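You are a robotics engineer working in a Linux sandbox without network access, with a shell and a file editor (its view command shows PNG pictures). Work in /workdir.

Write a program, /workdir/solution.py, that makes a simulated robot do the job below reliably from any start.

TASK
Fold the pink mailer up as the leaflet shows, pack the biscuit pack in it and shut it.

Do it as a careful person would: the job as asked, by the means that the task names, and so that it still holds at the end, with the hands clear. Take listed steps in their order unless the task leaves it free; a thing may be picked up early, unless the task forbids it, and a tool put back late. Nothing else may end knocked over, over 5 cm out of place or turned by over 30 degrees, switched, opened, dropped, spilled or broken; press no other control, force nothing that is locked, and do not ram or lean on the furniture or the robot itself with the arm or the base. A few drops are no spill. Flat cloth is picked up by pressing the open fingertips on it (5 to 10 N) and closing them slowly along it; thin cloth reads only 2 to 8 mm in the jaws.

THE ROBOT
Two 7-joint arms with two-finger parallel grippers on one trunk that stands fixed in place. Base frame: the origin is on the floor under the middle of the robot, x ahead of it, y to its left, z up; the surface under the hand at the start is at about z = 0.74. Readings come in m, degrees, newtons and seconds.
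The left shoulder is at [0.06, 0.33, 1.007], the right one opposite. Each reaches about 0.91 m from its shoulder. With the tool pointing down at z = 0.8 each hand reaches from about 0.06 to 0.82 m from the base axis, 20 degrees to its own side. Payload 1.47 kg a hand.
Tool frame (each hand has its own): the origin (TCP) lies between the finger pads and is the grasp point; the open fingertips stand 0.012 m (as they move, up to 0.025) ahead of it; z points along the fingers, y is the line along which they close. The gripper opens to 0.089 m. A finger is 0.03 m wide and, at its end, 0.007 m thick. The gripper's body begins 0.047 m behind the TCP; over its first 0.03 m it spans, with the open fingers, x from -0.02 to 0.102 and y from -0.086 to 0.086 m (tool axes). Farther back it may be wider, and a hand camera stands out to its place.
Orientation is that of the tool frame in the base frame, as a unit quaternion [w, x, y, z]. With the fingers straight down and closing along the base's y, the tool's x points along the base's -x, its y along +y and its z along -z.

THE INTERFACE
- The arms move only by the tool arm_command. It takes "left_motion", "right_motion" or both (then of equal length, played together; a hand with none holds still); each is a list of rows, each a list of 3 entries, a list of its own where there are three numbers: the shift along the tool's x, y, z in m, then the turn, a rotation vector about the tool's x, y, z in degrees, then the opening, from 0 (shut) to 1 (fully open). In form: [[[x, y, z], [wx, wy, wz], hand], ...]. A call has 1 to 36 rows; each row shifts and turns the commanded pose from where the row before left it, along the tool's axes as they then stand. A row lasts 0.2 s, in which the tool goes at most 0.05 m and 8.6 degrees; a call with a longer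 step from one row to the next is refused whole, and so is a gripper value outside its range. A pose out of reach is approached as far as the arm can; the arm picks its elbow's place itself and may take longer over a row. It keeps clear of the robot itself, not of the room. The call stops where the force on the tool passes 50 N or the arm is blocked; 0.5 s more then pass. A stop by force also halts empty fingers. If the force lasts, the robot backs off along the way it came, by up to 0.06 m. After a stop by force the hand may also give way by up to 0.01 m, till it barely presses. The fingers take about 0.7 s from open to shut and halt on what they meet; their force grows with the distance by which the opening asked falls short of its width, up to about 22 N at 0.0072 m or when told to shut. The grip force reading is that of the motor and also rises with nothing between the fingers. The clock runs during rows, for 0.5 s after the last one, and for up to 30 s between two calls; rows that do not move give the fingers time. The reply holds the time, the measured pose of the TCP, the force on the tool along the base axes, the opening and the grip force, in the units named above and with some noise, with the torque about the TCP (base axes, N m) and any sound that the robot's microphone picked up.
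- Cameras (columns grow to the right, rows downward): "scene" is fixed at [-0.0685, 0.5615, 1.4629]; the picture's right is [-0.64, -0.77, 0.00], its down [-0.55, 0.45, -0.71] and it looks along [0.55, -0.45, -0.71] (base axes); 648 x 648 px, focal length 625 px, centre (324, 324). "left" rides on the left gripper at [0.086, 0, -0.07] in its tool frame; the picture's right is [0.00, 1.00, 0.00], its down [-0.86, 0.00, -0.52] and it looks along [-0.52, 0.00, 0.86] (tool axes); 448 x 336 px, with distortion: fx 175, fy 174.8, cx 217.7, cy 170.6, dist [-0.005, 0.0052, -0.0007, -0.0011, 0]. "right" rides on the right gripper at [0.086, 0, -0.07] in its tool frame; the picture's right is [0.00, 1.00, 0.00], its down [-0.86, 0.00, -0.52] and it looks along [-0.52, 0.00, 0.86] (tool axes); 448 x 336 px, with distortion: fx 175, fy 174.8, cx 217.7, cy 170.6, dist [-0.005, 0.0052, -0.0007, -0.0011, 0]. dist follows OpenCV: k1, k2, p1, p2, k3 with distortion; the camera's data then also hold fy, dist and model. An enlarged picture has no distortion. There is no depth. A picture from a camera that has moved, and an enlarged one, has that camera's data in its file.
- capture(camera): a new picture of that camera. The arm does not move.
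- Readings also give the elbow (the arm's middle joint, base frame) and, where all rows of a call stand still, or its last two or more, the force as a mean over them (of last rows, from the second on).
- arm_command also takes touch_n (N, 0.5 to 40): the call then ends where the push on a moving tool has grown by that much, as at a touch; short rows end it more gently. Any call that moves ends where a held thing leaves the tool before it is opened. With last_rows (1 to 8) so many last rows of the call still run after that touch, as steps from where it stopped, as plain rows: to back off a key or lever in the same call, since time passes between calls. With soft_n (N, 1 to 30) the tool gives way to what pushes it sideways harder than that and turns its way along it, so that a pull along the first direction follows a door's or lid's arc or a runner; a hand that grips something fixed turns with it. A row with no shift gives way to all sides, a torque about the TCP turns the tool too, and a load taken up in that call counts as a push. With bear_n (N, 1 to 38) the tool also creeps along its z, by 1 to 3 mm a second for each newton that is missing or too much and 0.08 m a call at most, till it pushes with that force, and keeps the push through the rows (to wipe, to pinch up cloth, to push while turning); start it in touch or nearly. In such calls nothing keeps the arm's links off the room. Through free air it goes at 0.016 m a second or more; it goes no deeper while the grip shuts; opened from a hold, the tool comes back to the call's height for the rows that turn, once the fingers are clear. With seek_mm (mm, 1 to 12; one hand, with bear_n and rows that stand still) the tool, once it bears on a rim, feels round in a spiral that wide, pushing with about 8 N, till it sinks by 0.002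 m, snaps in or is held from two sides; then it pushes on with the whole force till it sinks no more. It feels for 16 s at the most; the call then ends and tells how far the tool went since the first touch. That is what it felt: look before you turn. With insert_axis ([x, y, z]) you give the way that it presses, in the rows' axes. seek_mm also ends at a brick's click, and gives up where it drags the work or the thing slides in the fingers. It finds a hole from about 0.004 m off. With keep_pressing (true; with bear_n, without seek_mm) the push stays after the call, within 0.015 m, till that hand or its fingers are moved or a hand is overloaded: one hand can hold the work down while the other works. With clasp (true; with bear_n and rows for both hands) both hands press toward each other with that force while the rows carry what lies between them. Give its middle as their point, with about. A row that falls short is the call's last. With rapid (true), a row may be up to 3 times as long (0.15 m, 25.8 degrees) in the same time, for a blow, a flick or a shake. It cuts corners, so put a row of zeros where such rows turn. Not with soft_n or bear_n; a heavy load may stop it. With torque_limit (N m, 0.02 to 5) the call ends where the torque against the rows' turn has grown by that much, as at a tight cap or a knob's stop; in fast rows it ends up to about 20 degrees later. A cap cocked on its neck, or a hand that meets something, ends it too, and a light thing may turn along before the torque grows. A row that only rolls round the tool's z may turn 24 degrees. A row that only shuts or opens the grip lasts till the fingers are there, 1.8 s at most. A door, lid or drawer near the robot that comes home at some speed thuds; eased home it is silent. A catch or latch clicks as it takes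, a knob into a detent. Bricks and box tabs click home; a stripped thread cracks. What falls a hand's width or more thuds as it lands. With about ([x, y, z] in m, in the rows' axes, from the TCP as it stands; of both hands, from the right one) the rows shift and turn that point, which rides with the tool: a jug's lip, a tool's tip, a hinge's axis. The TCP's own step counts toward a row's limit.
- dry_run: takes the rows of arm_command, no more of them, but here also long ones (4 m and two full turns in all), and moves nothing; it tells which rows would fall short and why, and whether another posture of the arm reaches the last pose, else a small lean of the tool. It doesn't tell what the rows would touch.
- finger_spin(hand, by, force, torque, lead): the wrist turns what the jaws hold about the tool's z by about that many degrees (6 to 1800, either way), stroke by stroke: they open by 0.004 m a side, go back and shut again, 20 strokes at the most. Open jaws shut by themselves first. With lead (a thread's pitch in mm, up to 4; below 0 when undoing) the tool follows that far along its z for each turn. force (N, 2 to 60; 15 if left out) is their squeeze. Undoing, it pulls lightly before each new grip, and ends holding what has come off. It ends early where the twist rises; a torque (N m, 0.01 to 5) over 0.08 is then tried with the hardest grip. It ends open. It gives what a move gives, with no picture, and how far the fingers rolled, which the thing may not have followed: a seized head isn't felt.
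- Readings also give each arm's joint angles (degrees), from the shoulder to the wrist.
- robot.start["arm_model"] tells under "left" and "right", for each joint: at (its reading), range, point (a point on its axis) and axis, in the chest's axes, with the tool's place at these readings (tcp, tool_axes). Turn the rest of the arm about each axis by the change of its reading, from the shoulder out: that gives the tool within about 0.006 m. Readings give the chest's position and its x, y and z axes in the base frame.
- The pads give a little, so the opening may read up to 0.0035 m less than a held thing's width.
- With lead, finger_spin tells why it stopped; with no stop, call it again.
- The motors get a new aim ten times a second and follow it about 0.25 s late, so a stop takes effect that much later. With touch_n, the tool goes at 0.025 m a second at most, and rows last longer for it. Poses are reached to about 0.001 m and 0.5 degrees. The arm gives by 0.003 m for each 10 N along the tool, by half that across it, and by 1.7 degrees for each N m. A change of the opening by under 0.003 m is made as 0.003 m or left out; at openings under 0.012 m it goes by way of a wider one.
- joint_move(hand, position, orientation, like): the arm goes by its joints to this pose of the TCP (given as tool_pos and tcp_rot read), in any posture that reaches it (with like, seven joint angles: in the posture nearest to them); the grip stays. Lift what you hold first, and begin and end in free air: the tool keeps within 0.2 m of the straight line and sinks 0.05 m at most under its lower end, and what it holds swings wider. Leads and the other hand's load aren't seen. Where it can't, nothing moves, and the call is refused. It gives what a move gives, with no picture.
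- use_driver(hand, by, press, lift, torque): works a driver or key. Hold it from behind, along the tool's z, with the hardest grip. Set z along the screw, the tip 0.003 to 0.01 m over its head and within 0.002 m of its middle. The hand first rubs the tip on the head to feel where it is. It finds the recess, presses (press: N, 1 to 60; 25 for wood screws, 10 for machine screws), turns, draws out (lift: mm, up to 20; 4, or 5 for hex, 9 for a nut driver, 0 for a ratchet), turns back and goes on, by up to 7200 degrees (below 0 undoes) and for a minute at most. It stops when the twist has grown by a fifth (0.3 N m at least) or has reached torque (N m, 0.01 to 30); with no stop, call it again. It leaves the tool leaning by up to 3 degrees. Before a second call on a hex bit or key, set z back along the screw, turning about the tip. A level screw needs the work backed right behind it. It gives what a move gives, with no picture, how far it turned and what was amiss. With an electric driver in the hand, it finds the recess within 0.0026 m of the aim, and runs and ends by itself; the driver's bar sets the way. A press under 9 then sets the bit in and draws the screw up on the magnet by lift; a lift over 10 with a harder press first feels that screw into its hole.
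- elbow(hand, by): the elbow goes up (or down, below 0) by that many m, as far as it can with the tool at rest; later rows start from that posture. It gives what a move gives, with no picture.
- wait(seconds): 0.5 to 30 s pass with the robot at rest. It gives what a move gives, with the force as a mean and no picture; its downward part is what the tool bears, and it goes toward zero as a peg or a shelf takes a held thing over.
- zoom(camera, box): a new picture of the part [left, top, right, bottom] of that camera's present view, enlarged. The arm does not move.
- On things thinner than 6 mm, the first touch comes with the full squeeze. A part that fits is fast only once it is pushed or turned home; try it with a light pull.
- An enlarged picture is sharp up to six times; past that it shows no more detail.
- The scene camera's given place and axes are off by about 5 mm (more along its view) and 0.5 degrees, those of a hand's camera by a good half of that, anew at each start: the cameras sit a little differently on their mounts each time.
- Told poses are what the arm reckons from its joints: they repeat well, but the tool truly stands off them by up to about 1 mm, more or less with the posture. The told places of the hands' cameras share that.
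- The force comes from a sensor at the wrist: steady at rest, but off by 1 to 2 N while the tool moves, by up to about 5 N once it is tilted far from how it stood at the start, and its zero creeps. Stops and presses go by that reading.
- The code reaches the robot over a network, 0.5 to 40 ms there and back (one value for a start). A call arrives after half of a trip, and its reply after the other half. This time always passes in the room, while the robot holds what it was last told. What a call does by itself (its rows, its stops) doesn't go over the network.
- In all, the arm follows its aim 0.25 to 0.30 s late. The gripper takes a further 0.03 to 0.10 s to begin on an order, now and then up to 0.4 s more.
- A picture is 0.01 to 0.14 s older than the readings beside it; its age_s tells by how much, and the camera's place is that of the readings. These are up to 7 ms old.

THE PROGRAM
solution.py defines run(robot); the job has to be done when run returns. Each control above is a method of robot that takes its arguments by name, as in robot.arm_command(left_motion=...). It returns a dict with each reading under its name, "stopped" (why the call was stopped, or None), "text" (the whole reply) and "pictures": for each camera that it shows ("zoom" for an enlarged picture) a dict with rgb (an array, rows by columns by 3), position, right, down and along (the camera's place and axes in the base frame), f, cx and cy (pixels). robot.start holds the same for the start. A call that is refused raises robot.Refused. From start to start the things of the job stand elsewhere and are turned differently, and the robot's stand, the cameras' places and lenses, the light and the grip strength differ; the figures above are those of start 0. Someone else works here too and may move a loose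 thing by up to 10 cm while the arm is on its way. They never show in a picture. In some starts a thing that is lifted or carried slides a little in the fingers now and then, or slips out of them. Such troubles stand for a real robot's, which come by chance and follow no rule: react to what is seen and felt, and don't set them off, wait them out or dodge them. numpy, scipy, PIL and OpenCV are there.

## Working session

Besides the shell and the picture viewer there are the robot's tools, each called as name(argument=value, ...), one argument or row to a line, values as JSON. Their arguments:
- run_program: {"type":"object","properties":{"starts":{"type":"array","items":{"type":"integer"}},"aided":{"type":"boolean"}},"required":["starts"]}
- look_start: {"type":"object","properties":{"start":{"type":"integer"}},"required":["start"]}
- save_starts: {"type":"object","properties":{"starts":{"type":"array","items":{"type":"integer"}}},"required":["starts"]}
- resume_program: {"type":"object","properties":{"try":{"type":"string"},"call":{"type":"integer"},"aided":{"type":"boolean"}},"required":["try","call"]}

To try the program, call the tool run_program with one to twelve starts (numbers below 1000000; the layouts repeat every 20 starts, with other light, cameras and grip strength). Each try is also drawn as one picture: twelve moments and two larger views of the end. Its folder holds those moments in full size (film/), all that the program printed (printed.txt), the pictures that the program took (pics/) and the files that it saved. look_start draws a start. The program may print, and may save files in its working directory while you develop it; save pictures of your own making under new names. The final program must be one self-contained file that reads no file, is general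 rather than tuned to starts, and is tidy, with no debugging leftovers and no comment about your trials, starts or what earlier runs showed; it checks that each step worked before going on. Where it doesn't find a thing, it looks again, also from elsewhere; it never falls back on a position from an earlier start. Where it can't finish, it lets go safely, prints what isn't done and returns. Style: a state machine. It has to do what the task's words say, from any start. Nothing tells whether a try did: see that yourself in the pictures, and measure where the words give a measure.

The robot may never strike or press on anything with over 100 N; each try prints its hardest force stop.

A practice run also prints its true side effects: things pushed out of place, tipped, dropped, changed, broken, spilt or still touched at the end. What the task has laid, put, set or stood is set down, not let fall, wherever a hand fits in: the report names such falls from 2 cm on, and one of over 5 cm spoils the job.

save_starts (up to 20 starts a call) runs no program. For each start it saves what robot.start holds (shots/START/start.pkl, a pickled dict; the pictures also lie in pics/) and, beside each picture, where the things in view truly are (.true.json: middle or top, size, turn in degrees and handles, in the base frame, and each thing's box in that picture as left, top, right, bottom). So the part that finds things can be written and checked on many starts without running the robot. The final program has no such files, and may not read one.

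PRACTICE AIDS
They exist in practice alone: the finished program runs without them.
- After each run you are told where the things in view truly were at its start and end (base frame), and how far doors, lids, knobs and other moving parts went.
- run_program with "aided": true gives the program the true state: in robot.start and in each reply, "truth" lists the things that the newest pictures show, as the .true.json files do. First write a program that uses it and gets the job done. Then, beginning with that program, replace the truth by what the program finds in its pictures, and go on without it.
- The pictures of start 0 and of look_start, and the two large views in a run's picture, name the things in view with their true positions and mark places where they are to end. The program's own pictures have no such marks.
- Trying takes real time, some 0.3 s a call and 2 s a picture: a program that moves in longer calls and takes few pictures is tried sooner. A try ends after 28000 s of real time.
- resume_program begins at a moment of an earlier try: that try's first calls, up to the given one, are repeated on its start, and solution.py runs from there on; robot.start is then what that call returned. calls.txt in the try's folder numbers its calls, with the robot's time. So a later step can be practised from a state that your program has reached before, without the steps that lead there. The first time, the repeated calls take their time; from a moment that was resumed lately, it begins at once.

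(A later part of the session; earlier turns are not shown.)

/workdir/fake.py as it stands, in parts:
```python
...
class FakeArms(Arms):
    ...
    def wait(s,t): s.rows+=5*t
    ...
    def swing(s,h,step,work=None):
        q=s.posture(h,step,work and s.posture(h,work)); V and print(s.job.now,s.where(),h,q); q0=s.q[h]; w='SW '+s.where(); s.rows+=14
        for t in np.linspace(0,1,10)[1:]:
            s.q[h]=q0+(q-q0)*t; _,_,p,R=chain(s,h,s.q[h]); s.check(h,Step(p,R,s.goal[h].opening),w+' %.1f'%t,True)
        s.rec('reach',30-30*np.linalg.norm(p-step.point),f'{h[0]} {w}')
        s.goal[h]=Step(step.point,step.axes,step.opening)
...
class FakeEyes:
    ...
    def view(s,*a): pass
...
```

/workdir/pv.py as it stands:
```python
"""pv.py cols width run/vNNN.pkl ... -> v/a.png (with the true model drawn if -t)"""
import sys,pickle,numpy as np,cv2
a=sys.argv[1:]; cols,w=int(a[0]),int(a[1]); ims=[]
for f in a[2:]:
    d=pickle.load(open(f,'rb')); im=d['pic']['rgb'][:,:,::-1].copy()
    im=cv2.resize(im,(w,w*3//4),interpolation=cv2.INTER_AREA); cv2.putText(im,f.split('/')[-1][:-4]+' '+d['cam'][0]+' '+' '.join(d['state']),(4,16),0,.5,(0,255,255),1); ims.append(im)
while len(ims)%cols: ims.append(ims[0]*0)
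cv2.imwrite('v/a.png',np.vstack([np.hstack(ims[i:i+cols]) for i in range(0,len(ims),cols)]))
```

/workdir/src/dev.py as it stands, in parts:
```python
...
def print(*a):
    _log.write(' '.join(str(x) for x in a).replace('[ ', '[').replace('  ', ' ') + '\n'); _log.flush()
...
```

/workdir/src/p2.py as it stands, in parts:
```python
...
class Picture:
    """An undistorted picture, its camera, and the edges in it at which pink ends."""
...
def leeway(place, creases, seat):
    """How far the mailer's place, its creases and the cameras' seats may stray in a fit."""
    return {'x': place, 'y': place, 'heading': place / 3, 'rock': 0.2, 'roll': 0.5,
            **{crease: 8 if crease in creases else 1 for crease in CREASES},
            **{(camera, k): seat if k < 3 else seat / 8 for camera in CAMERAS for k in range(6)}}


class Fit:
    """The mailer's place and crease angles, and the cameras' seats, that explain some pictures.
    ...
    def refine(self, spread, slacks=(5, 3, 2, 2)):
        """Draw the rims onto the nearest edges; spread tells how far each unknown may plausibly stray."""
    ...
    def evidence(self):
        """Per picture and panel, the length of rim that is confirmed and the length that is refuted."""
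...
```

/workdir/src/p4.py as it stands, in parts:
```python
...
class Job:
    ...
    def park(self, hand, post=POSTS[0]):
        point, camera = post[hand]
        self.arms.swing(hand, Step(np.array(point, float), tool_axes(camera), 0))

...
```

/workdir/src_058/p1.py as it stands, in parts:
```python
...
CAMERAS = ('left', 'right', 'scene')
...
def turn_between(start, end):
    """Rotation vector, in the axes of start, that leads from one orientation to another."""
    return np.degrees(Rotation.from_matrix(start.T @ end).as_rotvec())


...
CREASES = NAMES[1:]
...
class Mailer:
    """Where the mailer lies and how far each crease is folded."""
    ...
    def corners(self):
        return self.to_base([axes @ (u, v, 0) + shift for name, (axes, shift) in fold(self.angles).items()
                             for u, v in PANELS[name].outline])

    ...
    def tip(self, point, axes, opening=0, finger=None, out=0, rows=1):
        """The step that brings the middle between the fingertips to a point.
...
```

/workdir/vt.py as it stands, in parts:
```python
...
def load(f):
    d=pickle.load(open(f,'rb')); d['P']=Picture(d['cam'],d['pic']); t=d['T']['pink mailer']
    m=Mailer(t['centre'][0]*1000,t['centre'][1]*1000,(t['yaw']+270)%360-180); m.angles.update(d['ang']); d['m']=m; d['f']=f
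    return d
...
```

run_program(
  starts=[149,151,154,155,156,159],
  aided=true,
)

```text
start 149: the program ran to its end; ended at 607 s after 269 calls; force stops 0; side effects: none; picture: runs/067_start149/film.png
truly, at the start (base frame, m): pink mailer middle [0.309, 0.113, 0.741], turned -87.0 degrees; biscuit pack middle [0.44, -0.208, 0.75], turned -22.0 degrees; pink mailer inside top [0.313, 0.114, 0.743], turned -87.0 degrees; pink mailer right back ear middle [0.393, 0.005, 0.741], turned to 0.0 degrees (shut 90.0, open 0.0); pink mailer right lid wing middle [0.472, 0.021, 0.741], turned to 0.0 degrees (shut 90.0, open 0.0); pink mailer right inner wall middle [0.319, -0.065, 0.741], turned to 0.0 degrees (shut 90.0, open 0.0); pink mailer right wall top middle [0.317, -0.036, 0.741], turned to 0.0 degrees (shut 90.0, open 0.0); pink mailer left lid wing middle [0.461, 0.223, 0.741], turned to 0.0 degrees (shut 90.0, open 0.0); pink mailer right outer wall middle [0.316, -0.006, 0.741], turned to -0.0 degrees (shut 90.0, open 0.0); pink mailer left back ear middle [0.381, 0.23, 0.741], turned to 0.0 degrees (shut 90.0, open 0.0); pink mailer lid middle [0.466, 0.122, 0.741], turned to -0.0 degrees (shut 90.0, open 0.0); pink mailer back wall middle [0.388, 0.118, 0.741], turned to -0.0 degrees (shut 90.0, open 0.0); pink mailer tuck flap middle [0.539, 0.125, 0.741], turned to -0.0 degrees (shut 90.0, open 0.0); pink mailer right front ear middle [0.238, -0.003, 0.741], turned to -0.0 degrees (shut 90.0, open 0.0); pink mailer left inner wall middle [0.3, 0.292, 0.741], turned to 0.0 degrees (shut 90.0, open 0.0); pink mailer left wall top middle [0.302, 0.263, 0.741], turned to 0.0 degrees (shut 90.0, open 0.0)
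truly, at the end (base frame, m): pink mailer middle [0.386, 0.206, 0.741], turned -117.0 degrees; pink mailer inside top [0.39, 0.204, 0.743], turned -117.0 degrees; pink mailer left wall top middle [0.427, 0.286, 0.795], turned to 80.7 degrees (shut 90.0, open 0.0); pink mailer left front ear middle [0.401, 0.3, 0.767], turned to 89.5 degrees (shut 90.0, open 0.0); pink mailer left outer wall middle [0.429, 0.289, 0.768], turned to 89.5 degrees (shut 90.0, open 0.0); pink mailer left inner wall middle [0.426, 0.283, 0.77], turned to 98.4 degrees (shut 90.0, open 0.0); pink mailer left lid wing middle [0.423, 0.278, 0.773], turned to 93.3 degrees (shut 90.0, open 0.0); pink mailer left back ear middle [0.453, 0.273, 0.766], turned to 89.5 degrees (shut 90.0, open 0.0); pink mailer lid middle [0.387, 0.206, 0.792], turned to 91.2 degrees (shut 90.0, open 0.0); pink mailer front wall middle [0.339, 0.23, 0.768], turned to 89.1 degrees (shut 90.0, open 0.0); pink mailer tuck flap middle [0.342, 0.229, 0.767], turned to 88.3 degrees (shut 90.0, open 0.0); pink mailer right wall top middle [0.345, 0.126, 0.795], turned to 81.4 degrees (shut 90.0, open 0.0); pink mailer right back ear middle [0.371, 0.113, 0.766], turned to 89.5 degrees (shut 90.0, open 0.0); pink mailer back wall middle [0.433, 0.183, 0.768], turned to 91.4 degrees (shut 90.0, open 0.0); pink mailer right outer wall middle [0.344, 0.123, 0.768], turned to 89.5 degrees (shut 90.0, open 0.0); pink mailer right inner wall middle [0.347, 0.129, 0.77], turned to 97.8 degrees (shut 90.0, open 0.0)
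truly, parts that move: pink mailer right back ear turns from 90 (shut) to 0 (open) degrees: 0 at the start, -46.1 to 162.9 on the way, 89.5 at the end; pink mailer right lid wing turns from 90 (shut) to 0 (open) degrees: 0 at the start, 0 to 162.1 on the way, 94.1 at the end; pink mailer right inner wall turns from 90 (shut) to 0 (open) degrees: 0 at the start, 0 to 109.3 on the way, 97.8 at the end; pink mailer right wall top turns from 90 (shut) to 0 (open) degrees: 0 at the start, 0 to 98.8 on the way, 81.4 at the end; pink mailer left lid wing turns from 90 (shut) to 0 (open) degrees: 0 at the start, 0 to 160.9 on the way, 93.3 at the end; pink mailer right outer wall turns from 90 (shut) to 0 (open) degrees: -0 at the start, -0.2 to 90.6 on the way, 89.5 at the end; pink mailer left back ear turns from 90 (shut) to 0 (open) degrees: 0 at the start, -46.1 to 161.1 on the way, 89.5 at the end; pink mailer lid turns from 90 (shut) to 0 (open) degrees: -0 at the start, -48.3 to 91.2 on the way, 91.2 at the end

start 151: the program ran to its end; ended at 596 s after 267 calls; force stops 0; side effects: none; picture: runs/067_start151/film.png
truly, at the start (base frame, m): pink mailer middle [0.359, 0.109, 0.741], turned -83.0 degrees; biscuit pack middle [0.499, -0.14, 0.75], turned -78.0 degrees; pink mailer inside top [0.363, 0.109, 0.743], turned -83.0 degrees; pink mailer left lid wing middle [0.502, 0.229, 0.741], turned to 0.0 degrees (shut 90.0, open 0.0); pink mailer left back ear middle [0.421, 0.231, 0.741], turned to 0.0 degrees (shut 90.0, open 0.0); pink mailer left outer wall middle [0.343, 0.228, 0.741], turned to -0.0 degrees (shut 90.0, open 0.0); pink mailer left wall top middle [0.34, 0.257, 0.741], turned to 0.0 degrees (shut 90.0, open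 0.0); pink mailer lid middle [0.514, 0.129, 0.741], turned to -0.0 degrees (shut 90.0, open 0.0); pink mailer left inner wall middle [0.336, 0.286, 0.741], turned to 0.0 degrees (shut 90.0, open 0.0); pink mailer back wall middle [0.437, 0.119, 0.741], turned to -0.0 degrees (shut 90.0, open 0.0); pink mailer tuck flap middle [0.587, 0.138, 0.741], turned to -0.0 degrees (shut 90.0, open 0.0); pink mailer left front ear middle [0.267, 0.211, 0.741], turned to -0.0 degrees (shut 90.0, open 0.0); pink mailer right inner wall middle [0.382, -0.069, 0.741], turned to 0.0 degrees (shut 90.0, open 0.0); pink mailer right wall top middle [0.378, -0.04, 0.741], turned to 0.0 degrees (shut 90.0, open 0.0); pink mailer right outer wall middle [0.374, -0.01, 0.741], turned to -0.0 degrees (shut 90.0, open 0.0); pink mailer right lid wing middle [0.528, 0.029, 0.741], turned to 0.0 degrees (shut 90.0, open 0.0)
truly, at the end (base frame, m): pink mailer middle [0.387, 0.206, 0.741], turned -114.0 degrees; biscuit pack middle [0.386, 0.206, 0.753], turned -114.0 degrees; pink mailer inside top [0.391, 0.205, 0.743], turned -114.0 degrees; pink mailer left wall top middle [0.424, 0.289, 0.795], turned to 81.2 degrees (shut 90.0, open 0.0); pink mailer left front ear middle [0.397, 0.301, 0.767], turned to 89.4 degrees (shut 90.0, open 0.0); pink mailer left outer wall middle [0.426, 0.292, 0.768], turned to 89.5 degrees (shut 90.0, open 0.0); pink mailer left inner wall middle [0.423, 0.285, 0.77], turned to 97.9 degrees (shut 90.0, open 0.0); pink mailer left lid wing middle [0.421, 0.28, 0.773], turned to 93.3 degrees (shut 90.0, open 0.0); pink mailer left back ear middle [0.451, 0.277, 0.766], turned to 89.5 degrees (shut 90.0, open 0.0); pink mailer lid middle [0.387, 0.206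, 0.792], turned to 91.2 degrees (shut 90.0, open 0.0); pink mailer front wall middle [0.339, 0.228, 0.768], turned to 89.0 degrees (shut 90.0, open 0.0); pink mailer tuck flap middle [0.342, 0.227, 0.767], turned to 88.3 degrees (shut 90.0, open 0.0); pink mailer right wall top middle [0.35, 0.124, 0.795], turned to 80.8 degrees (shut 90.0, open 0.0); pink mailer right back ear middle [0.376, 0.112, 0.766], turned to 89.5 degrees (shut 90.0, open 0.0); pink mailer back wall middle [0.434, 0.185, 0.768], turned to 91.4 degrees (shut 90.0, open 0.0); pink mailer right outer wall middle [0.348, 0.121, 0.768], turned to 89.5 degrees (shut 90.0, open 0.0)
truly, parts that move: pink mailer left lid wing turns from 90 (shut) to 0 (open) degrees: 0 at the start, 0 to 161.3 on the way, 93.3 at the end; pink mailer left back ear turns from 90 (shut) to 0 (open) degrees: 0 at the start, -35.8 to 160.1 on the way, 89.5 at the end; pink mailer left outer wall turns from 90 (shut) to 0 (open) degrees: -0 at the start, -0 to 90.5 on the way, 89.5 at the end; pink mailer left wall top turns from 90 (shut) to 0 (open) degrees: 0 at the start, 0 to 99.2 on the way, 81.2 at the end; pink mailer lid turns from 90 (shut) to 0 (open) degrees: -0 at the start, -48.2 to 91.2 on the way, 91.2 at the end; pink mailer left inner wall turns from 90 (shut) to 0 (open) degrees: 0 at the start, 0 to 108.5 on the way, 97.9 at the end; pink mailer back wall turns from 90 (shut) to 0 (open) degrees: -0 at the start, -0 to 150.2 on the way, 91.4 at the end; pink mailer tuck flap turns from 90 (shut) to 0 (open) degrees: -0 at the start, -0 to 97.5 on the way, 88.3 at the end

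start 154: the program ran to its end; ended at 598 s after 270 calls; force stops 0; side effects: none; picture: runs/067_start154/film.png
truly, at the start (base frame, m): pink mailer middle [0.334, 0.113, 0.741], turned -81.0 degrees; biscuit pack middle [0.511, -0.135, 0.75], turned -90.0 degrees; pink mailer inside top [0.338, 0.114, 0.743], turned -81.0 degrees; pink mailer left lid wing middle [0.474, 0.237, 0.741], turned to 0.0 degrees (shut 90.0, open 0.0); pink mailer left back ear middle [0.393, 0.236, 0.741], turned to 0.0 degrees (shut 90.0, open 0.0); pink mailer right inner wall middle [0.362, -0.064, 0.741], turned to 0.0 degrees (shut 90.0, open 0.0); pink mailer lid middle [0.489, 0.137, 0.741], turned to -0.0 degrees (shut 90.0, open 0.0); pink mailer right wall top middle [0.357, -0.035, 0.741], turned to 0.0 degrees (shut 90.0, open 0.0); pink mailer right back ear middle [0.428, 0.014, 0.741], turned to 0.0 degrees (shut 90.0, open 0.0); pink mailer back wall middle [0.412, 0.125, 0.741], turned to -0.0 degrees (shut 90.0, open 0.0); pink mailer left outer wall middle [0.316, 0.232, 0.741], turned to -0.0 degrees (shut 90.0, open 0.0); pink mailer left wall top middle [0.311, 0.261, 0.741], turned to 0.0 degrees (shut 90.0, open 0.0); pink mailer tuck flap middle [0.562, 0.149, 0.741], turned to -0.0 degrees (shut 90.0, open 0.0); pink mailer left inner wall middle [0.307, 0.29, 0.741], turned to 0.0 degrees (shut 90.0, open 0.0); pink mailer right outer wall middle [0.353, -0.006, 0.741], turned to -0.0 degrees (shut 90.0, open 0.0); pink mailer right lid wing middle [0.505, 0.037, 0.741], turned to 0.0 degrees (shut 90.0, open 0.0)
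truly, at the end (base frame, m): pink mailer middle [0.385, 0.207, 0.741], turned -117.0 degrees; biscuit pack middle [0.38, 0.209, 0.753], turned -117.0 degrees; pink mailer inside top [0.388, 0.205, 0.743], turned -117.0 degrees; pink mailer left wall top middle [0.426, 0.287, 0.795], turned to 80.8 degrees (shut 90.0, open 0.0); pink mailer left front ear middle [0.399, 0.301, 0.767], turned to 89.4 degrees (shut 90.0, open 0.0); pink mailer left outer wall middle [0.427, 0.29, 0.768], turned to 89.5 degrees (shut 90.0, open 0.0); pink mailer left inner wall middle [0.424, 0.284, 0.77], turned to 98.3 degrees (shut 90.0, open 0.0); pink mailer left lid wing middle [0.422, 0.278, 0.773], turned to 94.6 degrees (shut 90.0, open 0.0); pink mailer left back ear middle [0.452, 0.274, 0.766], turned to 89.5 degrees (shut 90.0, open 0.0); pink mailer lid middle [0.385, 0.207, 0.792], turned to 91.2 degrees (shut 90.0, open 0.0); pink mailer front wall middle [0.338, 0.231, 0.768], turned to 89.1 degrees (shut 90.0, open 0.0); pink mailer tuck flap middle [0.34, 0.23, 0.767], turned to 88.3 degrees (shut 90.0, open 0.0); pink mailer right wall top middle [0.344, 0.127, 0.795], turned to 81.5 degrees (shut 90.0, open 0.0); pink mailer right back ear middle [0.37, 0.113, 0.766], turned to 89.5 degrees (shut 90.0, open 0.0); pink mailer back wall middle [0.431, 0.183, 0.768], turned to 91.4 degrees (shut 90.0, open 0.0); pink mailer right outer wall middle [0.342, 0.124, 0.768], turned to 89.5 degrees (shut 90.0, open 0.0)
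truly, parts that move: pink mailer left lid wing turns from 90 (shut) to 0 (open) degrees: 0 at the start, 0 to 163.2 on the way, 94.6 at the end; pink mailer left back ear turns from 90 (shut) to 0 (open) degrees: 0 at the start, -46.3 to 161.9 on the way, 89.5 at the end; pink mailer right inner wall turns from 90 (shut) to 0 (open) degrees: 0 at the start, 0 to 109.7 on the way, 97.7 at the end; pink mailer lid turns from 90 (shut) to 0 (open) degrees: -0 at the start, -48.2 to 91.2 on the way, 91.2 at the end; pink mailer right wall top turns from 90 (shut) to 0 (open) degrees: 0 at the start, 0 to 98.5 on the way, 81.5 at the end; pink mailer right back ear turns from 90 (shut) to 0 (open) degrees: 0 at the start, -46.3 to 165 on the way, 89.5 at the end; pink mailer back wall turns from 90 (shut) to 0 (open) degrees: -0 at the start, -0 to 152.9 on the way, 91.4 at the end; pink mailer left outer wall turns from 90 (shut) to 0 (open) degrees: -0 at the start, -0 to 90.5 on the way, 89.5 at the end

start 155: the program ran to its end; ended at 600 s after 270 calls; force stops 0; side effects: none; picture: runs/067_start155/film.png
truly, at the start (base frame, m): pink mailer middle [0.359, 0.136, 0.741], turned -94.0 degrees; biscuit pack middle [0.549, -0.125, 0.75], turned 40.0 degrees; pink mailer inside top [0.363, 0.136, 0.743], turned -94.0 degrees; pink mailer right inner wall middle [0.346, -0.043, 0.741], turned to 0.0 degrees (shut 90.0, open 0.0); pink mailer right wall top middle [0.348, -0.013, 0.741], turned to 0.0 degrees (shut 90.0, open 0.0); pink mailer right back ear middle [0.429, 0.018, 0.741], turned to 0.0 degrees (shut 90.0, open 0.0); pink mailer right lid wing middle [0.509, 0.024, 0.741], turned to 0.0 degrees (shut 90.0, open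 0.0); pink mailer right outer wall middle [0.351, 0.016, 0.741], turned to -0.0 degrees (shut 90.0, open 0.0); pink mailer left wall top middle [0.37, 0.286, 0.741], turned to 0.0 degrees (shut 90.0, open 0.0); pink mailer left outer wall middle [0.368, 0.256, 0.741], turned to -0.0 degrees (shut 90.0, open 0.0); pink mailer left inner wall middle [0.372, 0.315, 0.741], turned to 0.0 degrees (shut 90.0, open 0.0); pink mailer left front ear middle [0.29, 0.254, 0.741], turned to -0.0 degrees (shut 90.0, open 0.0); pink mailer left back ear middle [0.445, 0.243, 0.741], turned to 0.0 degrees (shut 90.0, open 0.0); pink mailer right front ear middle [0.274, 0.029, 0.741], turned to -0.0 degrees (shut 90.0, open 0.0); pink mailer front wall middle [0.281, 0.142, 0.741], turned to -0.0 degrees (shut 90.0, open 0.0); pink mailer left lid wing middle [0.524, 0.226, 0.741], turned to 0.0 degrees (shut 90.0, open 0.0)
truly, at the end (base frame, m): pink mailer middle [0.381, 0.21, 0.741], turned -115.0 degrees; biscuit pack middle [0.377, 0.214, 0.753], turned 66.0 degrees; pink mailer inside top [0.385, 0.208, 0.743], turned -115.0 degrees; pink mailer left wall top middle [0.42, 0.291, 0.795], turned to 80.8 degrees (shut 90.0, open 0.0); pink mailer left front ear middle [0.392, 0.304, 0.767], turned to 89.5 degrees (shut 90.0, open 0.0); pink mailer left outer wall middle [0.421, 0.294, 0.768], turned to 89.5 degrees (shut 90.0, open 0.0); pink mailer left inner wall middle [0.418, 0.288, 0.77], turned to 98.3 degrees (shut 90.0, open 0.0); pink mailer left lid wing middle [0.416, 0.283, 0.773], turned to 92.9 degrees (shut 90.0, open 0.0); pink mailer left back ear middle [0.446, 0.279, 0.766], turned to 89.5 degrees (shut 90.0, open 0.0); pink mailer lid middle [0.382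, 0.21, 0.792], turned to 91.2 degrees (shut 90.0, open 0.0); pink mailer front wall middle [0.333, 0.232, 0.768], turned to 89.0 degrees (shut 90.0, open 0.0); pink mailer tuck flap middle [0.336, 0.231, 0.767], turned to 88.3 degrees (shut 90.0, open 0.0); pink mailer right wall top middle [0.343, 0.128, 0.795], turned to 80.6 degrees (shut 90.0, open 0.0); pink mailer back wall middle [0.428, 0.188, 0.768], turned to 91.4 degrees (shut 90.0, open 0.0); pink mailer right back ear middle [0.37, 0.116, 0.766], turned to 89.5 degrees (shut 90.0, open 0.0); pink mailer right outer wall middle [0.342, 0.125, 0.768], turned to 89.5 degrees (shut 90.0, open 0.0)
truly, parts that move: pink mailer right inner wall turns from 90 (shut) to 0 (open) degrees: 0 at the start, 0 to 109.9 on the way, 98.5 at the end; pink mailer right wall top turns from 90 (shut) to 0 (open) degrees: 0 at the start, 0 to 97.6 on the way, 80.6 at the end; pink mailer right back ear turns from 90 (shut) to 0 (open) degrees: 0 at the start, -38.8 to 163.8 on the way, 89.5 at the end; pink mailer right lid wing turns from 90 (shut) to 0 (open) degrees: 0 at the start, 0 to 162.6 on the way, 94.1 at the end; pink mailer right outer wall turns from 90 (shut) to 0 (open) degrees: -0 at the start, -0.2 to 90.6 on the way, 89.5 at the end; pink mailer left wall top turns from 90 (shut) to 0 (open) degrees: 0 at the start, 0 to 99.2 on the way, 80.8 at the end; pink mailer left outer wall turns from 90 (shut) to 0 (open) degrees: -0 at the start, -0 to 90.4 on the way, 89.5 at the end; pink mailer left inner wall turns from 90 (shut) to 0 (open) degrees: 0 at the start, 0 to 109.1 on the way, 98.3 at the end

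start 156: the program ran to its end; ended at 664 s after 319 calls; force stops 0; side effects: none; picture: runs/067_start156/film.png
truly, at the start (base frame, m): pink mailer middle [0.39, 0.118, 0.741], turned -101.0 degrees; biscuit pack middle [0.604, -0.131, 0.75], turned -15.0 degrees; pink mailer inside top [0.394, 0.117, 0.743], turned -101.0 degrees; pink mailer right back ear middle [0.445, -0.007, 0.741], turned to 0.0 degrees (shut 90.0, open 0.0); pink mailer right inner wall middle [0.356, -0.058, 0.741], turned to 0.0 degrees (shut 90.0, open 0.0); pink mailer right lid wing middle [0.526, -0.011, 0.741], turned to 0.0 degrees (shut 90.0, open 0.0); pink mailer right wall top middle [0.362, -0.029, 0.741], turned to 0.0 degrees (shut 90.0, open 0.0); pink mailer right outer wall middle [0.368, 0.0, 0.741], turned to -0.0 degrees (shut 90.0, open 0.0); pink mailer back wall middle [0.468, 0.103, 0.741], turned to -0.0 degrees (shut 90.0, open 0.0); pink mailer right front ear middle [0.293, 0.022, 0.741], turned to -0.0 degrees (shut 90.0, open 0.0); pink mailer lid middle [0.544, 0.089, 0.741], turned to -0.0 degrees (shut 90.0, open 0.0); pink mailer tuck flap middle [0.616, 0.075, 0.741], turned to -0.0 degrees (shut 90.0, open 0.0); pink mailer left outer wall middle [0.413, 0.236, 0.741], turned to -0.0 degrees (shut 90.0, open 0.0); pink mailer left wall top middle [0.418, 0.265, 0.741], turned to 0.0 degrees (shut 90.0, open 0.0); pink mailer left front ear middle [0.335, 0.244, 0.741], turned to -0.0 degrees (shut 90.0, open 0.0); pink mailer left inner wall middle [0.424, 0.294, 0.741], turned to 0.0 degrees (shut 90.0, open 0.0)
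truly, at the end (base frame, m): pink mailer middle [0.387, 0.207, 0.741], turned -115.0 degrees; biscuit pack middle [0.384, 0.209, 0.753], turned -114.0 degrees; pink mailer inside top [0.391, 0.206, 0.743], turned -115.0 degrees; pink mailer left wall top middle [0.425, 0.289, 0.795], turned to 81.3 degrees (shut 90.0, open 0.0); pink mailer left front ear middle [0.397, 0.302, 0.767], turned to 89.4 degrees (shut 90.0, open 0.0); pink mailer left outer wall middle [0.426, 0.292, 0.768], turned to 89.5 degrees (shut 90.0, open 0.0); pink mailer left inner wall middle [0.423, 0.286, 0.77], turned to 97.9 degrees (shut 90.0, open 0.0); pink mailer left lid wing middle [0.421, 0.281, 0.773], turned to 92.6 degrees (shut 90.0, open 0.0); pink mailer left back ear middle [0.451, 0.277, 0.766], turned to 89.5 degrees (shut 90.0, open 0.0); pink mailer lid middle [0.387, 0.207, 0.792], turned to 91.3 degrees (shut 90.0, open 0.0); pink mailer front wall middle [0.339, 0.23, 0.768], turned to 89.1 degrees (shut 90.0, open 0.0); pink mailer tuck flap middle [0.342, 0.228, 0.767], turned to 88.2 degrees (shut 90.0, open 0.0); pink mailer right wall top middle [0.349, 0.125, 0.795], turned to 80.9 degrees (shut 90.0, open 0.0); pink mailer right back ear middle [0.376, 0.113, 0.766], turned to 89.5 degrees (shut 90.0, open 0.0); pink mailer back wall middle [0.434, 0.186, 0.768], turned to 91.3 degrees (shut 90.0, open 0.0); pink mailer right outer wall middle [0.348, 0.122, 0.768], turned to 89.5 degrees (shut 90.0, open 0.0)
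truly, parts that move: pink mailer right back ear turns from 90 (shut) to 0 (open) degrees: 0 at the start, -32 to 162.2 on the way, 89.5 at the end; pink mailer right inner wall turns from 90 (shut) to 0 (open) degrees: 0 at the start, 0 to 110.4 on the way, 98.3 at the end; pink mailer right lid wing turns from 90 (shut) to 0 (open) degrees: 0 at the start, 0 to 161.9 on the way, 93.9 at the end; pink mailer right wall top turns from 90 (shut) to 0 (open) degrees: 0 at the start, 0 to 96.7 on the way, 80.9 at the end; pink mailer right outer wall turns from 90 (shut) to 0 (open) degrees: -0 at the start, -0.1 to 90.6 on the way, 89.5 at the end; pink mailer back wall turns from 90 (shut) to 0 (open) degrees: -0 at the start, -0 to 149.3 on the way, 91.3 at the end; pink mailer right front ear turns from 90 (shut) to 0 (open) degrees: -0 at the start, -27.7 to 161.6 on the way, 89.5 at the end; pink mailer lid turns from 90 (shut) to 0 (open) degrees: -0 at the start, -48.2 to 91.3 on the way, 91.3 at the end

start 159: the program ran to its end; ended at 603 s after 274 calls; force stops 0; side effects: none; picture: runs/067_start159/film.png
truly, at the start (base frame, m): pink mailer middle [0.385, 0.194, 0.741], turned -94.0 degrees; biscuit pack middle [0.545, -0.118, 0.75], turned 140.0 degrees; pink mailer inside top [0.389, 0.194, 0.743], turned -94.0 degrees; pink mailer right inner wall middle [0.373, 0.015, 0.741], turned to 0.0 degrees (shut 90.0, open 0.0); pink mailer right wall top middle [0.375, 0.045, 0.741], turned to 0.0 degrees (shut 90.0, open 0.0); pink mailer right back ear middle [0.455, 0.077, 0.741], turned to 0.0 degrees (shut 90.0, open 0.0); pink mailer right outer wall middle [0.377, 0.074, 0.741], turned to -0.0 degrees (shut 90.0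, open 0.0); pink mailer right lid wing middle [0.535, 0.083, 0.741], turned to 0.0 degrees (shut 90.0, open 0.0); pink mailer left outer wall middle [0.393, 0.314, 0.741], turned to -0.0 degrees (shut 90.0, open 0.0); pink mailer left wall top middle [0.395, 0.344, 0.741], turned to 0.0 degrees (shut 90.0, open 0.0); pink mailer left front ear middle [0.315, 0.312, 0.741], turned to -0.0 degrees (shut 90.0, open 0.0); pink mailer left back ear middle [0.47, 0.301, 0.741], turned to 0.0 degrees (shut 90.0, open 0.0); pink mailer front wall middle [0.306, 0.199, 0.741], turned to -0.0 degrees (shut 90.0, open 0.0); pink mailer back wall middle [0.464, 0.189, 0.741], turned to -0.0 degrees (shut 90.0, open 0.0); pink mailer left inner wall middle [0.397, 0.373, 0.741], turned to 0.0 degrees (shut 90.0, open 0.0); pink mailer right front ear middle [0.3, 0.087, 0.741], turned to -0.0 degrees (shut 90.0, open 0.0)
truly, at the end (base frame, m): pink mailer middle [0.385, 0.207, 0.741], turned -117.0 degrees; biscuit pack middle [0.383, 0.209, 0.753], turned 63.0 degrees; pink mailer inside top [0.389, 0.205, 0.743], turned -117.0 degrees; pink mailer left wall top middle [0.426, 0.287, 0.795], turned to 81.0 degrees (shut 90.0, open 0.0); pink mailer left front ear middle [0.399, 0.301, 0.767], turned to 89.4 degrees (shut 90.0, open 0.0); pink mailer left outer wall middle [0.427, 0.29, 0.768], turned to 89.5 degrees (shut 90.0, open 0.0); pink mailer left inner wall middle [0.424, 0.284, 0.77], turned to 98.2 degrees (shut 90.0, open 0.0); pink mailer left lid wing middle [0.422, 0.279, 0.773], turned to 93.7 degrees (shut 90.0, open 0.0); pink mailer left back ear middle [0.452, 0.274, 0.766], turned to 89.5 degrees (shut 90.0, open 0.0); pink mailer lid middle [0.385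, 0.207, 0.792], turned to 91.2 degrees (shut 90.0, open 0.0); pink mailer front wall middle [0.338, 0.231, 0.768], turned to 89.0 degrees (shut 90.0, open 0.0); pink mailer tuck flap middle [0.34, 0.229, 0.767], turned to 88.3 degrees (shut 90.0, open 0.0); pink mailer right wall top middle [0.344, 0.126, 0.795], turned to 81.4 degrees (shut 90.0, open 0.0); pink mailer right back ear middle [0.37, 0.113, 0.766], turned to 89.5 degrees (shut 90.0, open 0.0); pink mailer back wall middle [0.431, 0.183, 0.768], turned to 91.4 degrees (shut 90.0, open 0.0); pink mailer right outer wall middle [0.343, 0.123, 0.768], turned to 89.5 degrees (shut 90.0, open 0.0)
truly, parts that move: pink mailer right inner wall turns from 90 (shut) to 0 (open) degrees: 0 at the start, 0 to 109.1 on the way, 97.7 at the end; pink mailer right wall top turns from 90 (shut) to 0 (open) degrees: 0 at the start, 0 to 97 on the way, 81.4 at the end; pink mailer right back ear turns from 90 (shut) to 0 (open) degrees: 0 at the start, -30.4 to 162.9 on the way, 89.5 at the end; pink mailer right outer wall turns from 90 (shut) to 0 (open) degrees: -0 at the start, -0.1 to 90.6 on the way, 89.5 at the end; pink mailer right lid wing turns from 90 (shut) to 0 (open) degrees: 0 at the start, 0 to 162.1 on the way, 94.2 at the end; pink mailer left outer wall turns from 90 (shut) to 0 (open) degrees: -0 at the start, -0 to 90.5 on the way, 89.5 at the end; pink mailer left wall top turns from 90 (shut) to 0 (open) degrees: 0 at the start, 0 to 99.1 on the way, 81 at the end; pink mailer left front ear turns from 90 (shut) to 0 (open) degrees: -0 at the start, -19.9 to 162.1 on the way, 89.4 at the end
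```

```bash
cd /workdir; cp -r src src_067; ./LL | grep -v -e '^The mailer' -e '^end'; echo; sed -n '/fold_tuck/,$p' runs/067_start156/log.txt | cut -c1-170 | head -50
```

```text
# runs/067_start149
 STOP 150 stopped in row 19 (right hand): the held thing left the tool; the commanded pose is now the measured one
# runs/067_start151
# runs/067_start154
# runs/067_start155
# runs/067_start156
Setback in "survey": the views of the blank do not agree
REPEAT == survey call 21 t=29 | 
Setback in "survey": the views of the blank do not agree
REPEAT == survey call 37 t=51 | 
Setback in "survey": the views of the blank do not agree
REPEAT == survey call 53 t=73 | 
 STOP 197 stopped in row 19 (right hand): the held thing left the tool; the commanded pose is now the measured one
# runs/067_start159
 STOP 151 stopped in row 19 (right hand): the held thing left the tool; the commanded pose is now the measured one

== fold_tuck call 263 t=540
 look 264 390 205 -25 e[0.4 -0.4 -0.1] 1204/331 L=-1-3 T=1+2
 look 271 390 206 -25 e[0.2 -0.9 0.1] 1303/297 L=-25-2 T=55+2
== pack call 271 t=563
 pack 275 right None true [604. -131. 750.] -15
 pack 276 scene [336.7 -212.7] 346 0.76 true [604. -131. 750.] -15 e[1.8 1.5] 1
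 pack 279 right [336.2 -214.6] 345 0.87 true [604. -131. 750.] -15 e[0.5 -0. ] 0
 pack 281 right [336.4 -215.4] 344 0.85 true [604. -131. 750.] -15 e[0.4 -0.9] -1
 look 288 390 206 -25 e[-2. -0.1 0.3] 1144/144 L=-25-1 T=55+2
 pack 292 right [-22.9  1.1] 244 0.81 true [369. 217. 822.] -115 e[-1.1 0.4] -1
 look 298 390 205 -25 e[0.5 -0.3 0.5] 1419/228 L=-25-2 T=55+2
 pack 299 right [-6.1 1. ] 245 0.79 true [386. 208. 753.] -114 e[-0.8 -0.1] -1
== shut call 299 t=614
 look 302 390 205 -25 e[-0.3 0.1 0.5] 2497/428 L=-25-1 T=55+2
 look 317 387 207 -25 e[-0.5 0.3 0.3] 2981/219 L=91+2 T=88+26?
The mailer is folded, packed and shut.
end t=664 387 207 -25 t0 B=91 F=89 LBE=90 LFE=89 LI=98 LO=90 LT=81 LW=93 L=91 RBE=90 RFE=90 RI=98 RO=90 RT=81 RW=94 T=88
```

```bash
cd /workdir; sed -n '1,16p' runs/067_start156/log.txt | cut -c1-170; ls runs/067_start156/v0[0-6]*.pkl | tr '\n' ' ' | sed 's#runs/067_start156/##g'; cat > t3.py <<'E'
import pickle,glob,sys,numpy as np
exec(open('src/p1.py').read()+open('src/p2.py').read())
np.set_printoptions(precision=1,suppress=True,linewidth=200)
for d in sys.argv[1:]:
  for run in sorted(glob.glob('runs/'+d)):
    fs=sorted(glob.glob(run+'/v*.pkl')); D=[pickle.load(open(f,'rb')) for f in fs[:40]]
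    ok=[(f,x) for f,x in zip(fs,D) if x['state']==('survey',)]
    i=0
    while i+5<=len(ok):
        g=ok[i:i+5]
        if [x['cam'] for f,x in g]!=['right','right','scene','left','left']: i+=1; continue
        o,h,a=g[0][1]['belief']; m=Mailer(o[0],o[1],h)
        pics=[Picture(x['cam'],x['pic']) for f,x in g]
        fit = Fit(pics, m, dict.fromkeys(CAMERAS, np.zeros(6)))
        fit.refine({**leeway(10, (), 4), **dict.fromkeys([*CREASES, 'roll'], 0.2)}, (8, 6, 4, 3, 2, 2))
        c,r=fit.evidence().sum(2); print(run[5:],g[0][0][-8:-4],' '.join('%4.0f/%3.0f'%p for p in zip(c,r)))
        i+=5
E
OMP_NUM_THREADS=1 python t3.py '060*' '065*' '067*'
```

```text
 search True 3 390 118 -11 e[-0.4 1.1 0.1] 2434/156 
== survey call 3 t=0
Setback in "survey": the views of the blank do not agree
 search True 21 390 118 -11 e[-2.7 0.5 0.1] 1779/215 
== survey call 21 t=29
Setback in "survey": the views of the blank do not agree
 search True 37 390 118 -11 e[-2.7 0.2 0. ] 1768/234 
== survey call 37 t=51
Setback in "survey": the views of the blank do not agree
 search True 53 390 118 -11 e[-2.7 0.3 0. ] 1760/236 
== survey call 53 t=73
 calib 390 118 -11 e[0.4 0.1 0.3] 1760/236 
== crease_back call 64 t=89
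 look 74 390 118 -11 e[-0.1 -1.1 0.2] 1146/326 F=-0+1 B=0-0
 look 88 389 118 -11 e[-0.5 -0.5 0.2] 1244/437 F=1+0 B=19-0
== crease_front call 88 t=127
v001.pkl v002.pkl v003.pkl v008.pkl v010.pkl v012.pkl v014.pkl v016.pkl v019.pkl v020.pkl v021.pkl v024.pkl v026.pkl v028.pkl v030.pkl v032.pkl v035.pkl v036.pkl v037.pkl v040.pkl v042.pkl v044.pkl v046.pkl v048.pkl v051.pkl v052.pkl v053.pkl v056.pkl v058.pkl v060.pkl v062.pkl v064.pkl 060_start121 v008 1004/141 1180/101 1283/382 1208/ 69 1208/ 80
060_start123 v008 1036/ 70 1145/ 88 2572/ 38 1171/ 76 1189/ 59
060_start124 v008 1052/ 44 1193/ 44 2066/214  910/260 1194/ 54
060_start128 v008 1097/ 45 1202/ 58 2233/115 1220/ 55 1217/ 64
060_start132 v008 1029/ 94 1158/116 1851/700 1204/ 79 1212/ 67
060_start137 v008 1068/ 50 1182/ 76 2302/121 1177/126 1216/ 89
065_start123 v008 1034/ 70 1152/ 83 2572/ 38 1178/ 80 1190/ 64
065_start140 v008 1079/ 54 1202/ 78 1923/277 1138/150 1169/125
065_start142 v008 1088/ 65 1197/ 67 2568/ 46 1193/ 91 1192/ 96
065_start147 v008 1077/ 45 1195/ 66 2439/ 64 1154/129 1216/ 75
065_start149 v008 1078/ 55 1198/ 78 2626/ 32 1209/ 80 1222/ 70
065_start150 v008 1065/ 55 1187/ 69 2143/ 65 1216/ 78 1214/ 89
067_start149 v008 1081/ 51 1206/ 70 2626/ 32 1213/ 76 1206/ 78
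067_start151 v008 1077/ 44 1201/ 58 2661/ 32 1216/ 54 1198/ 75
067_start154 v008 1009/110 1158/101 2594/ 49 1147/120 1195/ 84
067_start155 v008 1132/ 50 1207/ 76 1056/308 1042/235 1184/ 98
067_start156 v008 1065/ 43 1196/ 68 2056/142  820/452 1206/ 79
067_start156 v024 1060/ 47 1179/ 71 2039/167  696/596 1216/ 75
067_start156 v040 1058/ 43 1187/ 72 2069/137  870/405 1215/ 75
067_start156 v056 1093/ 39 1190/ 68 2027/170  941/348 1209/ 84
067_start159 v008 1035/100 1165/106 1939/234 1173/105 1205/ 89
```

```bash
cd /workdir; python pv.py 4 400 runs/067_start156/v014.pkl runs/067_start156/v030.pkl runs/067_start156/v016.pkl runs/060_start124/v014.pkl; python - <<'E'
import pickle
for f in ['067_start156/v014','067_start156/v030','067_start156/v062','067_start151/v014']:
    d=pickle.load(open('runs/'+f+'.pkl','rb')); print({k:v for k,v in d['pic'].items() if k!='rgb'}, d['reading']['left_tool_pos'], d['reading']['left_joint angles'])
E
```

```text
{'position': array([0.4737, 0.2381, 1.0487]), 'right': array([0.9878, 0.1562, 0.0036]), 'down': array([ 0.1319, -0.8466,  0.5157]), 'along': array([ 0.0836, -0.5088, -0.8568]), 'f': 243.5, 'cx': 249.5, 'cy': 237.0, 'age_s': 0.134} [0.4877, 0.1528, 0.9787] [20.3, -1.7, 2.3, 117.0, -0.1, 64.6, 121.6]
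{'position': array([0.4719, 0.2355, 1.0488]), 'right': array([9.875e-01, 1.574e-01, 2.000e-04]), 'down': array([ 0.1345, -0.8443,  0.5188]), 'along': array([ 0.0818, -0.5123, -0.8549]), 'f': 245.5, 'cx': 248.9, 'cy': 239.0, 'age_s': 0.137} [0.4855, 0.1499, 0.9787] [19.4, -1.8, 3.4, 117.1, 0.2, 64.7, 121.8]
{'position': array([0.4716, 0.2355, 1.0489]), 'right': array([0.9875, 0.1576, 0.0017]), 'down': array([ 0.1341, -0.8457,  0.5167]), 'along': array([ 0.0828, -0.51  , -0.8562]), 'f': 244.6, 'cx': 249.6, 'cy': 238.0, 'age_s': 0.133} [0.4857, 0.1503, 0.9787] [21.6, -1.9, 1.3, 117.1, 0.0, 64.7, 122.0]
{'position': array([0.4025, 0.2463, 1.049 ]), 'right': array([ 8.852e-01,  4.652e-01, -1.000e-04]), 'down': array([ 0.3978, -0.757 ,  0.5183]), 'along': array([ 0.241 , -0.4588, -0.8552]), 'f': 244.6, 'cx': 248.9, 'cy': 238.0, 'age_s': 0.073} [0.4431, 0.1693, 0.9785] [23.2, -10.8, -0.5, 126.6, -0.1, 64.1, 140.5]
```

View /workdir/v/a.png

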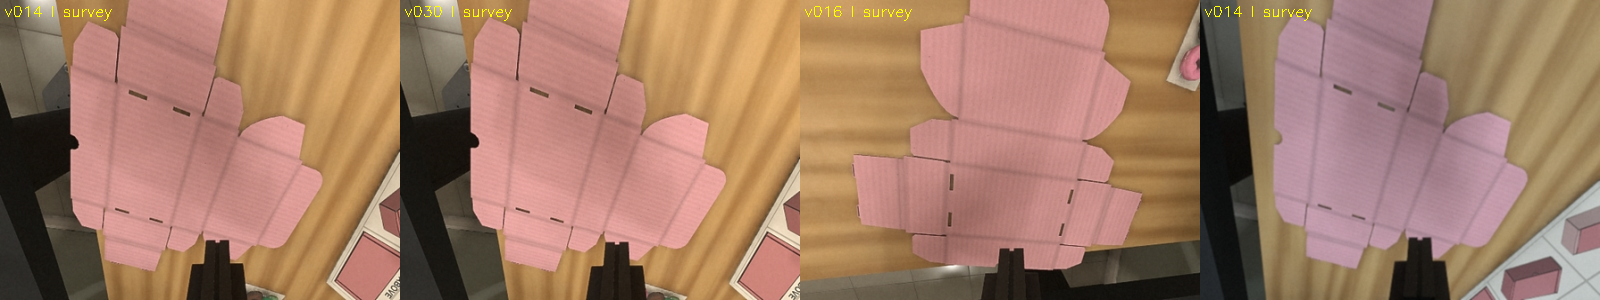

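```bash
cd /workdir; python - <<'E'
import pickle,glob,numpy as np
for run in ['060_start121','060_start123','060_start124','060_start137','065_start140','065_start147','067_start149','067_start151','067_start154','067_start155','067_start156','067_start159']:
    o=[]
    for n in (8,10,14,16):
        d=pickle.load(open(f'runs/{run}/v{n:03d}.pkl','rb')); c=d['cam']; p=d['pic']
        from scipy.spatial.transform import Rotation as R
        w,*x=d['reading'][c+'_tcp_rot']; A=R.from_quat([*x,w]).as_matrix()
        rel=(np.array(p['position'])-d['reading'][c+'_tool_pos'])@A*1000
        o.append('%.2f %s'%(p['age_s'],np.round(rel,1)))
    print(run,*o)
E
```

```text
060_start121 0.10 [ 86.2   0.  -69.8] 0.11 [ 86.3   0.5 -69.7] 0.11 [ 86.7  -0.1 -70.4] 0.09 [ 86.   -0.4 -70.6]
060_start123 0.03 [ 86.2  -0.2 -68.8] 0.03 [ 85.5   0.2 -68.7] 0.02 [ 86.3   0.2 -70.4] 0.02 [ 86.6   0.  -70.4]
060_start124 0.06 [ 86.2  -0.2 -69.7] 0.04 [ 86.6   0.2 -69.7] 0.03 [ 86.6   0.1 -70.5] 0.03 [ 86.3  -0.1 -70.5]
060_start137 0.10 [ 86.2  -0.3 -69.6] 0.09 [ 86.    0.6 -69.7] 0.12 [ 86.5   0.1 -70.2] 0.10 [ 86.5  -0.1 -70.4]
065_start140 0.05 [ 86.1  -0.2 -69.5] 0.05 [ 85.9   0.1 -69.8] 0.05 [ 86.4   0.4 -70.4] 0.03 [ 86.6   0.2 -70.2]
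065_start147 0.05 [ 86.2   0.2 -69.8] 0.03 [ 86.1  -0.2 -70. ] 0.02 [ 86.   -0.5 -70.1] 0.03 [ 86.    0.3 -70.1]
067_start149 0.04 [ 86.5  -0.6 -69.6] 0.03 [ 86.    0.2 -69.7] 0.03 [ 86.3   0.3 -70.6] 0.04 [ 86.7   0.1 -70.2]
067_start151 0.09 [ 86.1  -0.1 -69.3] 0.08 [ 86.4   0.1 -69.8] 0.07 [ 86.9  -0.1 -70.7] 0.07 [ 86.1  -0.7 -70.2]
067_start154 0.04 [ 86.4   0.  -69.8] 0.04 [ 86.5  -0.2 -69.7] 0.01 [ 86.  -0. -70.] 0.03 [ 85.9   0.4 -70.1]
067_start155 0.05 [ 86.5   0.2 -69.6] 0.04 [ 86.2   0.1 -69.6] 0.04 [ 86.6  -0.1 -70.1] 0.03 [ 86.   -0.3 -70.2]
067_start156 0.12 [ 86.1   0.1 -69.6] 0.13 [ 86.3   0.  -69.6] 0.13 [ 86.6  -0.3 -69.8] 0.12 [ 86.1  -0.4 -70.1]
067_start159 0.10 [ 86.2   0.3 -69.8] 0.09 [ 86.2  -0.3 -69.4] 0.10 [ 85.9  -0.2 -70.5] 0.11 [ 86.1   0.6 -70.3]
```

```bash
cd /workdir; cat > h1.py <<'E'
def HOOK(job):
    m, arms = job.mailer, job.arms
    job.park('left'); job.park('right')
    for hand, s in (('left', 1),('right',-1)):
        for point, aim in (((90, 50 * s, 215), (130 - 20 * s, 0, 0)), ((40, 30 * s, 210), (10, 10, 190 - 50 * s))):
            arms.swing(hand, m.tip(point, m.aim(*aim)))
            for k in range(4):
                p = job.eyes.view(hand, m.corners())
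                if k == 0: ref = []
                ref.append(p)
                arms.wait(0.5)
            out = []
            for p in ref:
                fit = Fit([p], m, job.eyes.seats); fit.refine(leeway(10, (), 0.01), (8, 6, 4, 3, 2, 2))
                out += [p.place - ref[-1].place, 10 * turn_between(ref[-1].axes, p.axes), np.array([fit.state['x'] - m.origin[0], fit.state['y'] - m.origin[1], fit.state['heading'] - m.heading]), '|']
            print(hand, *out)
        job.park(hand)
    raise SystemExit
E
./B 'RESUME="/workdir/runs/067_start156/s003.pkl"' "$(cat h1.py)"
```

```text
(no output)
```

resume_program(
  try="067_start156",
  call=3,
)

```text
start 156: the program ran to its end; ended at 47 s after 42 calls; force stops 0; side effects: none; picture: runs/068_start156/film.png
truly, at the start (base frame, m): pink mailer middle [0.39, 0.118, 0.741], turned -101.0 degrees; biscuit pack middle [0.604, -0.131, 0.75], turned -15.0 degrees; pink mailer inside top [0.394, 0.117, 0.743], turned -101.0 degrees; pink mailer right back ear middle [0.445, -0.007, 0.741], turned to 0.0 degrees (shut 90.0, open 0.0); pink mailer right inner wall middle [0.356, -0.058, 0.741], turned to 0.0 degrees (shut 90.0, open 0.0); pink mailer right lid wing middle [0.526, -0.011, 0.741], turned to 0.0 degrees (shut 90.0, open 0.0); pink mailer right wall top middle [0.362, -0.029, 0.741], turned to 0.0 degrees (shut 90.0, open 0.0); pink mailer right outer wall middle [0.368, 0.0, 0.741], turned to -0.0 degrees (shut 90.0, open 0.0); pink mailer back wall middle [0.468, 0.103, 0.741], turned to -0.0 degrees (shut 90.0, open 0.0); pink mailer right front ear middle [0.293, 0.022, 0.741], turned to -0.0 degrees (shut 90.0, open 0.0); pink mailer lid middle [0.544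, 0.089, 0.741], turned to -0.0 degrees (shut 90.0, open 0.0); pink mailer tuck flap middle [0.616, 0.075, 0.741], turned to -0.0 degrees (shut 90.0, open 0.0); pink mailer left outer wall middle [0.413, 0.236, 0.741], turned to -0.0 degrees (shut 90.0, open 0.0); pink mailer left wall top middle [0.418, 0.265, 0.741], turned to 0.0 degrees (shut 90.0, open 0.0); pink mailer left front ear middle [0.335, 0.244, 0.741], turned to -0.0 degrees (shut 90.0, open 0.0); pink mailer left inner wall middle [0.424, 0.294, 0.741], turned to 0.0 degrees (shut 90.0, open 0.0)
truly, at the end (base frame, m): pink mailer middle [0.39, 0.118, 0.741], turned -101.0 degrees; biscuit pack middle [0.604, -0.131, 0.75], turned -15.0 degrees; pink mailer inside top [0.394, 0.117, 0.743], turned -101.0 degrees; pink mailer right inner wall middle [0.356, -0.058, 0.741], turned to 0.0 degrees (shut 90.0, open 0.0); pink mailer right wall top middle [0.362, -0.029, 0.741], turned to 0.0 degrees (shut 90.0, open 0.0); pink mailer left inner wall middle [0.424, 0.294, 0.741], turned to 0.0 degrees (shut 90.0, open 0.0); pink mailer right back ear middle [0.445, -0.007, 0.741], turned to 0.0 degrees (shut 90.0, open 0.0); pink mailer right outer wall middle [0.368, 0.0, 0.741], turned to -0.0 degrees (shut 90.0, open 0.0); pink mailer left wall top middle [0.418, 0.265, 0.741], turned to 0.0 degrees (shut 90.0, open 0.0); pink mailer right lid wing middle [0.526, -0.011, 0.741], turned to 0.0 degrees (shut 90.0, open 0.0); pink mailer right front ear middle [0.293, 0.022, 0.741], turned to -0.0 degrees (shut 90.0, open 0.0); pink mailer left outer wall middle [0.413, 0.236, 0.741], turned to -0.0 degrees (shut 90.0, open 0.0); pink mailer left front ear middle [0.335, 0.244, 0.741], turned to -0.0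 degrees (shut 90.0, open 0.0); pink mailer left back ear middle [0.488, 0.214, 0.741], turned to 0.0 degrees (shut 90.0, open 0.0); pink mailer back wall middle [0.468, 0.103, 0.741], turned to -0.0 degrees (shut 90.0, open 0.0); pink mailer lid middle [0.544, 0.089, 0.741], turned to -0.0 degrees (shut 90.0, open 0.0)
truly, parts that move: pink mailer right back ear turns from 90 (shut) to 0 (open) degrees: 0 at the start, 0 to 0 on the way, 0 at the end; pink mailer right inner wall turns from 90 (shut) to 0 (open) degrees: 0 at the start, 0 to 0 on the way, 0 at the end; pink mailer right lid wing turns from 90 (shut) to 0 (open) degrees: 0 at the start, 0 to 0 on the way, 0 at the end; pink mailer right wall top turns from 90 (shut) to 0 (open) degrees: 0 at the start, 0 to 0 on the way, 0 at the end; pink mailer right outer wall turns from 90 (shut) to 0 (open) degrees: -0 at the start, -0 to -0 on the way, -0 at the end; pink mailer back wall turns from 90 (shut) to 0 (open) degrees: -0 at the start, -0 to -0 on the way, -0 at the end; pink mailer right front ear turns from 90 (shut) to 0 (open) degrees: -0 at the start, -0 to -0 on the way, -0 at the end; pink mailer lid turns from 90 (shut) to 0 (open) degrees: -0 at the start, -0 to -0 on the way, -0 at the end
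```

```bash
cd /workdir; cat runs/068*/log.txt
```

```text
left [0.3 -1.4 0.2] [2.2 -0.1 1.4] [-4.6 -1.6 -0. ] | [0. -0.1 0. ] [-0. -0.  0.1] [-4.7 -0.8 0.1] | [0. 0. 0.] [0. -0.  0.1] [-4.6 -0.7 0.1] | [0. 0. 0.] [-0. 0. 0.] [-4.7 -0.8 0.1] |
left [-0.2 -0.1 0.1] [0.2 -0.4 0.9] [-0.9 3.7 0.3] | [0. 0. 0.] [-0. -0. 0.] [-0.8 3.8 0.2] | [0. 0. 0.] [-0. 0. -0.] [-0.8 3.8 0.2] | [0. 0. 0.] [-0. 0. -0.] [-0.8 3.8 0.2] |
right [0.2 -0.3 0. ] [0.1 -0.1 0.2] [0.6 -5.1 -0.3] | [0. 0. 0.] [0. -0. 0.] [0.6 -5.2 -0.3] | [0. 0. 0.] [0. 0. 0.] [0.7 -5.2 -0.3] | [0. 0. 0.] [0. 0. -0.] [0.7 -5.2 -0.3] |
right [-0.3 0.2 0. ] [0. -0.1 0. ] [-1.7 2.9 -0.4] | [0. 0. 0.] [-0. 0. -0.] [-1.3 2.7 -0.4] | [0. 0. 0.] [-0. 0. -0.] [-1.4 2.8 -0.4] | [0. 0. 0.] [-0. 0. -0.] [-1.3 2.8 -0.4] |
end t=47 390 118 -11 t0 
```

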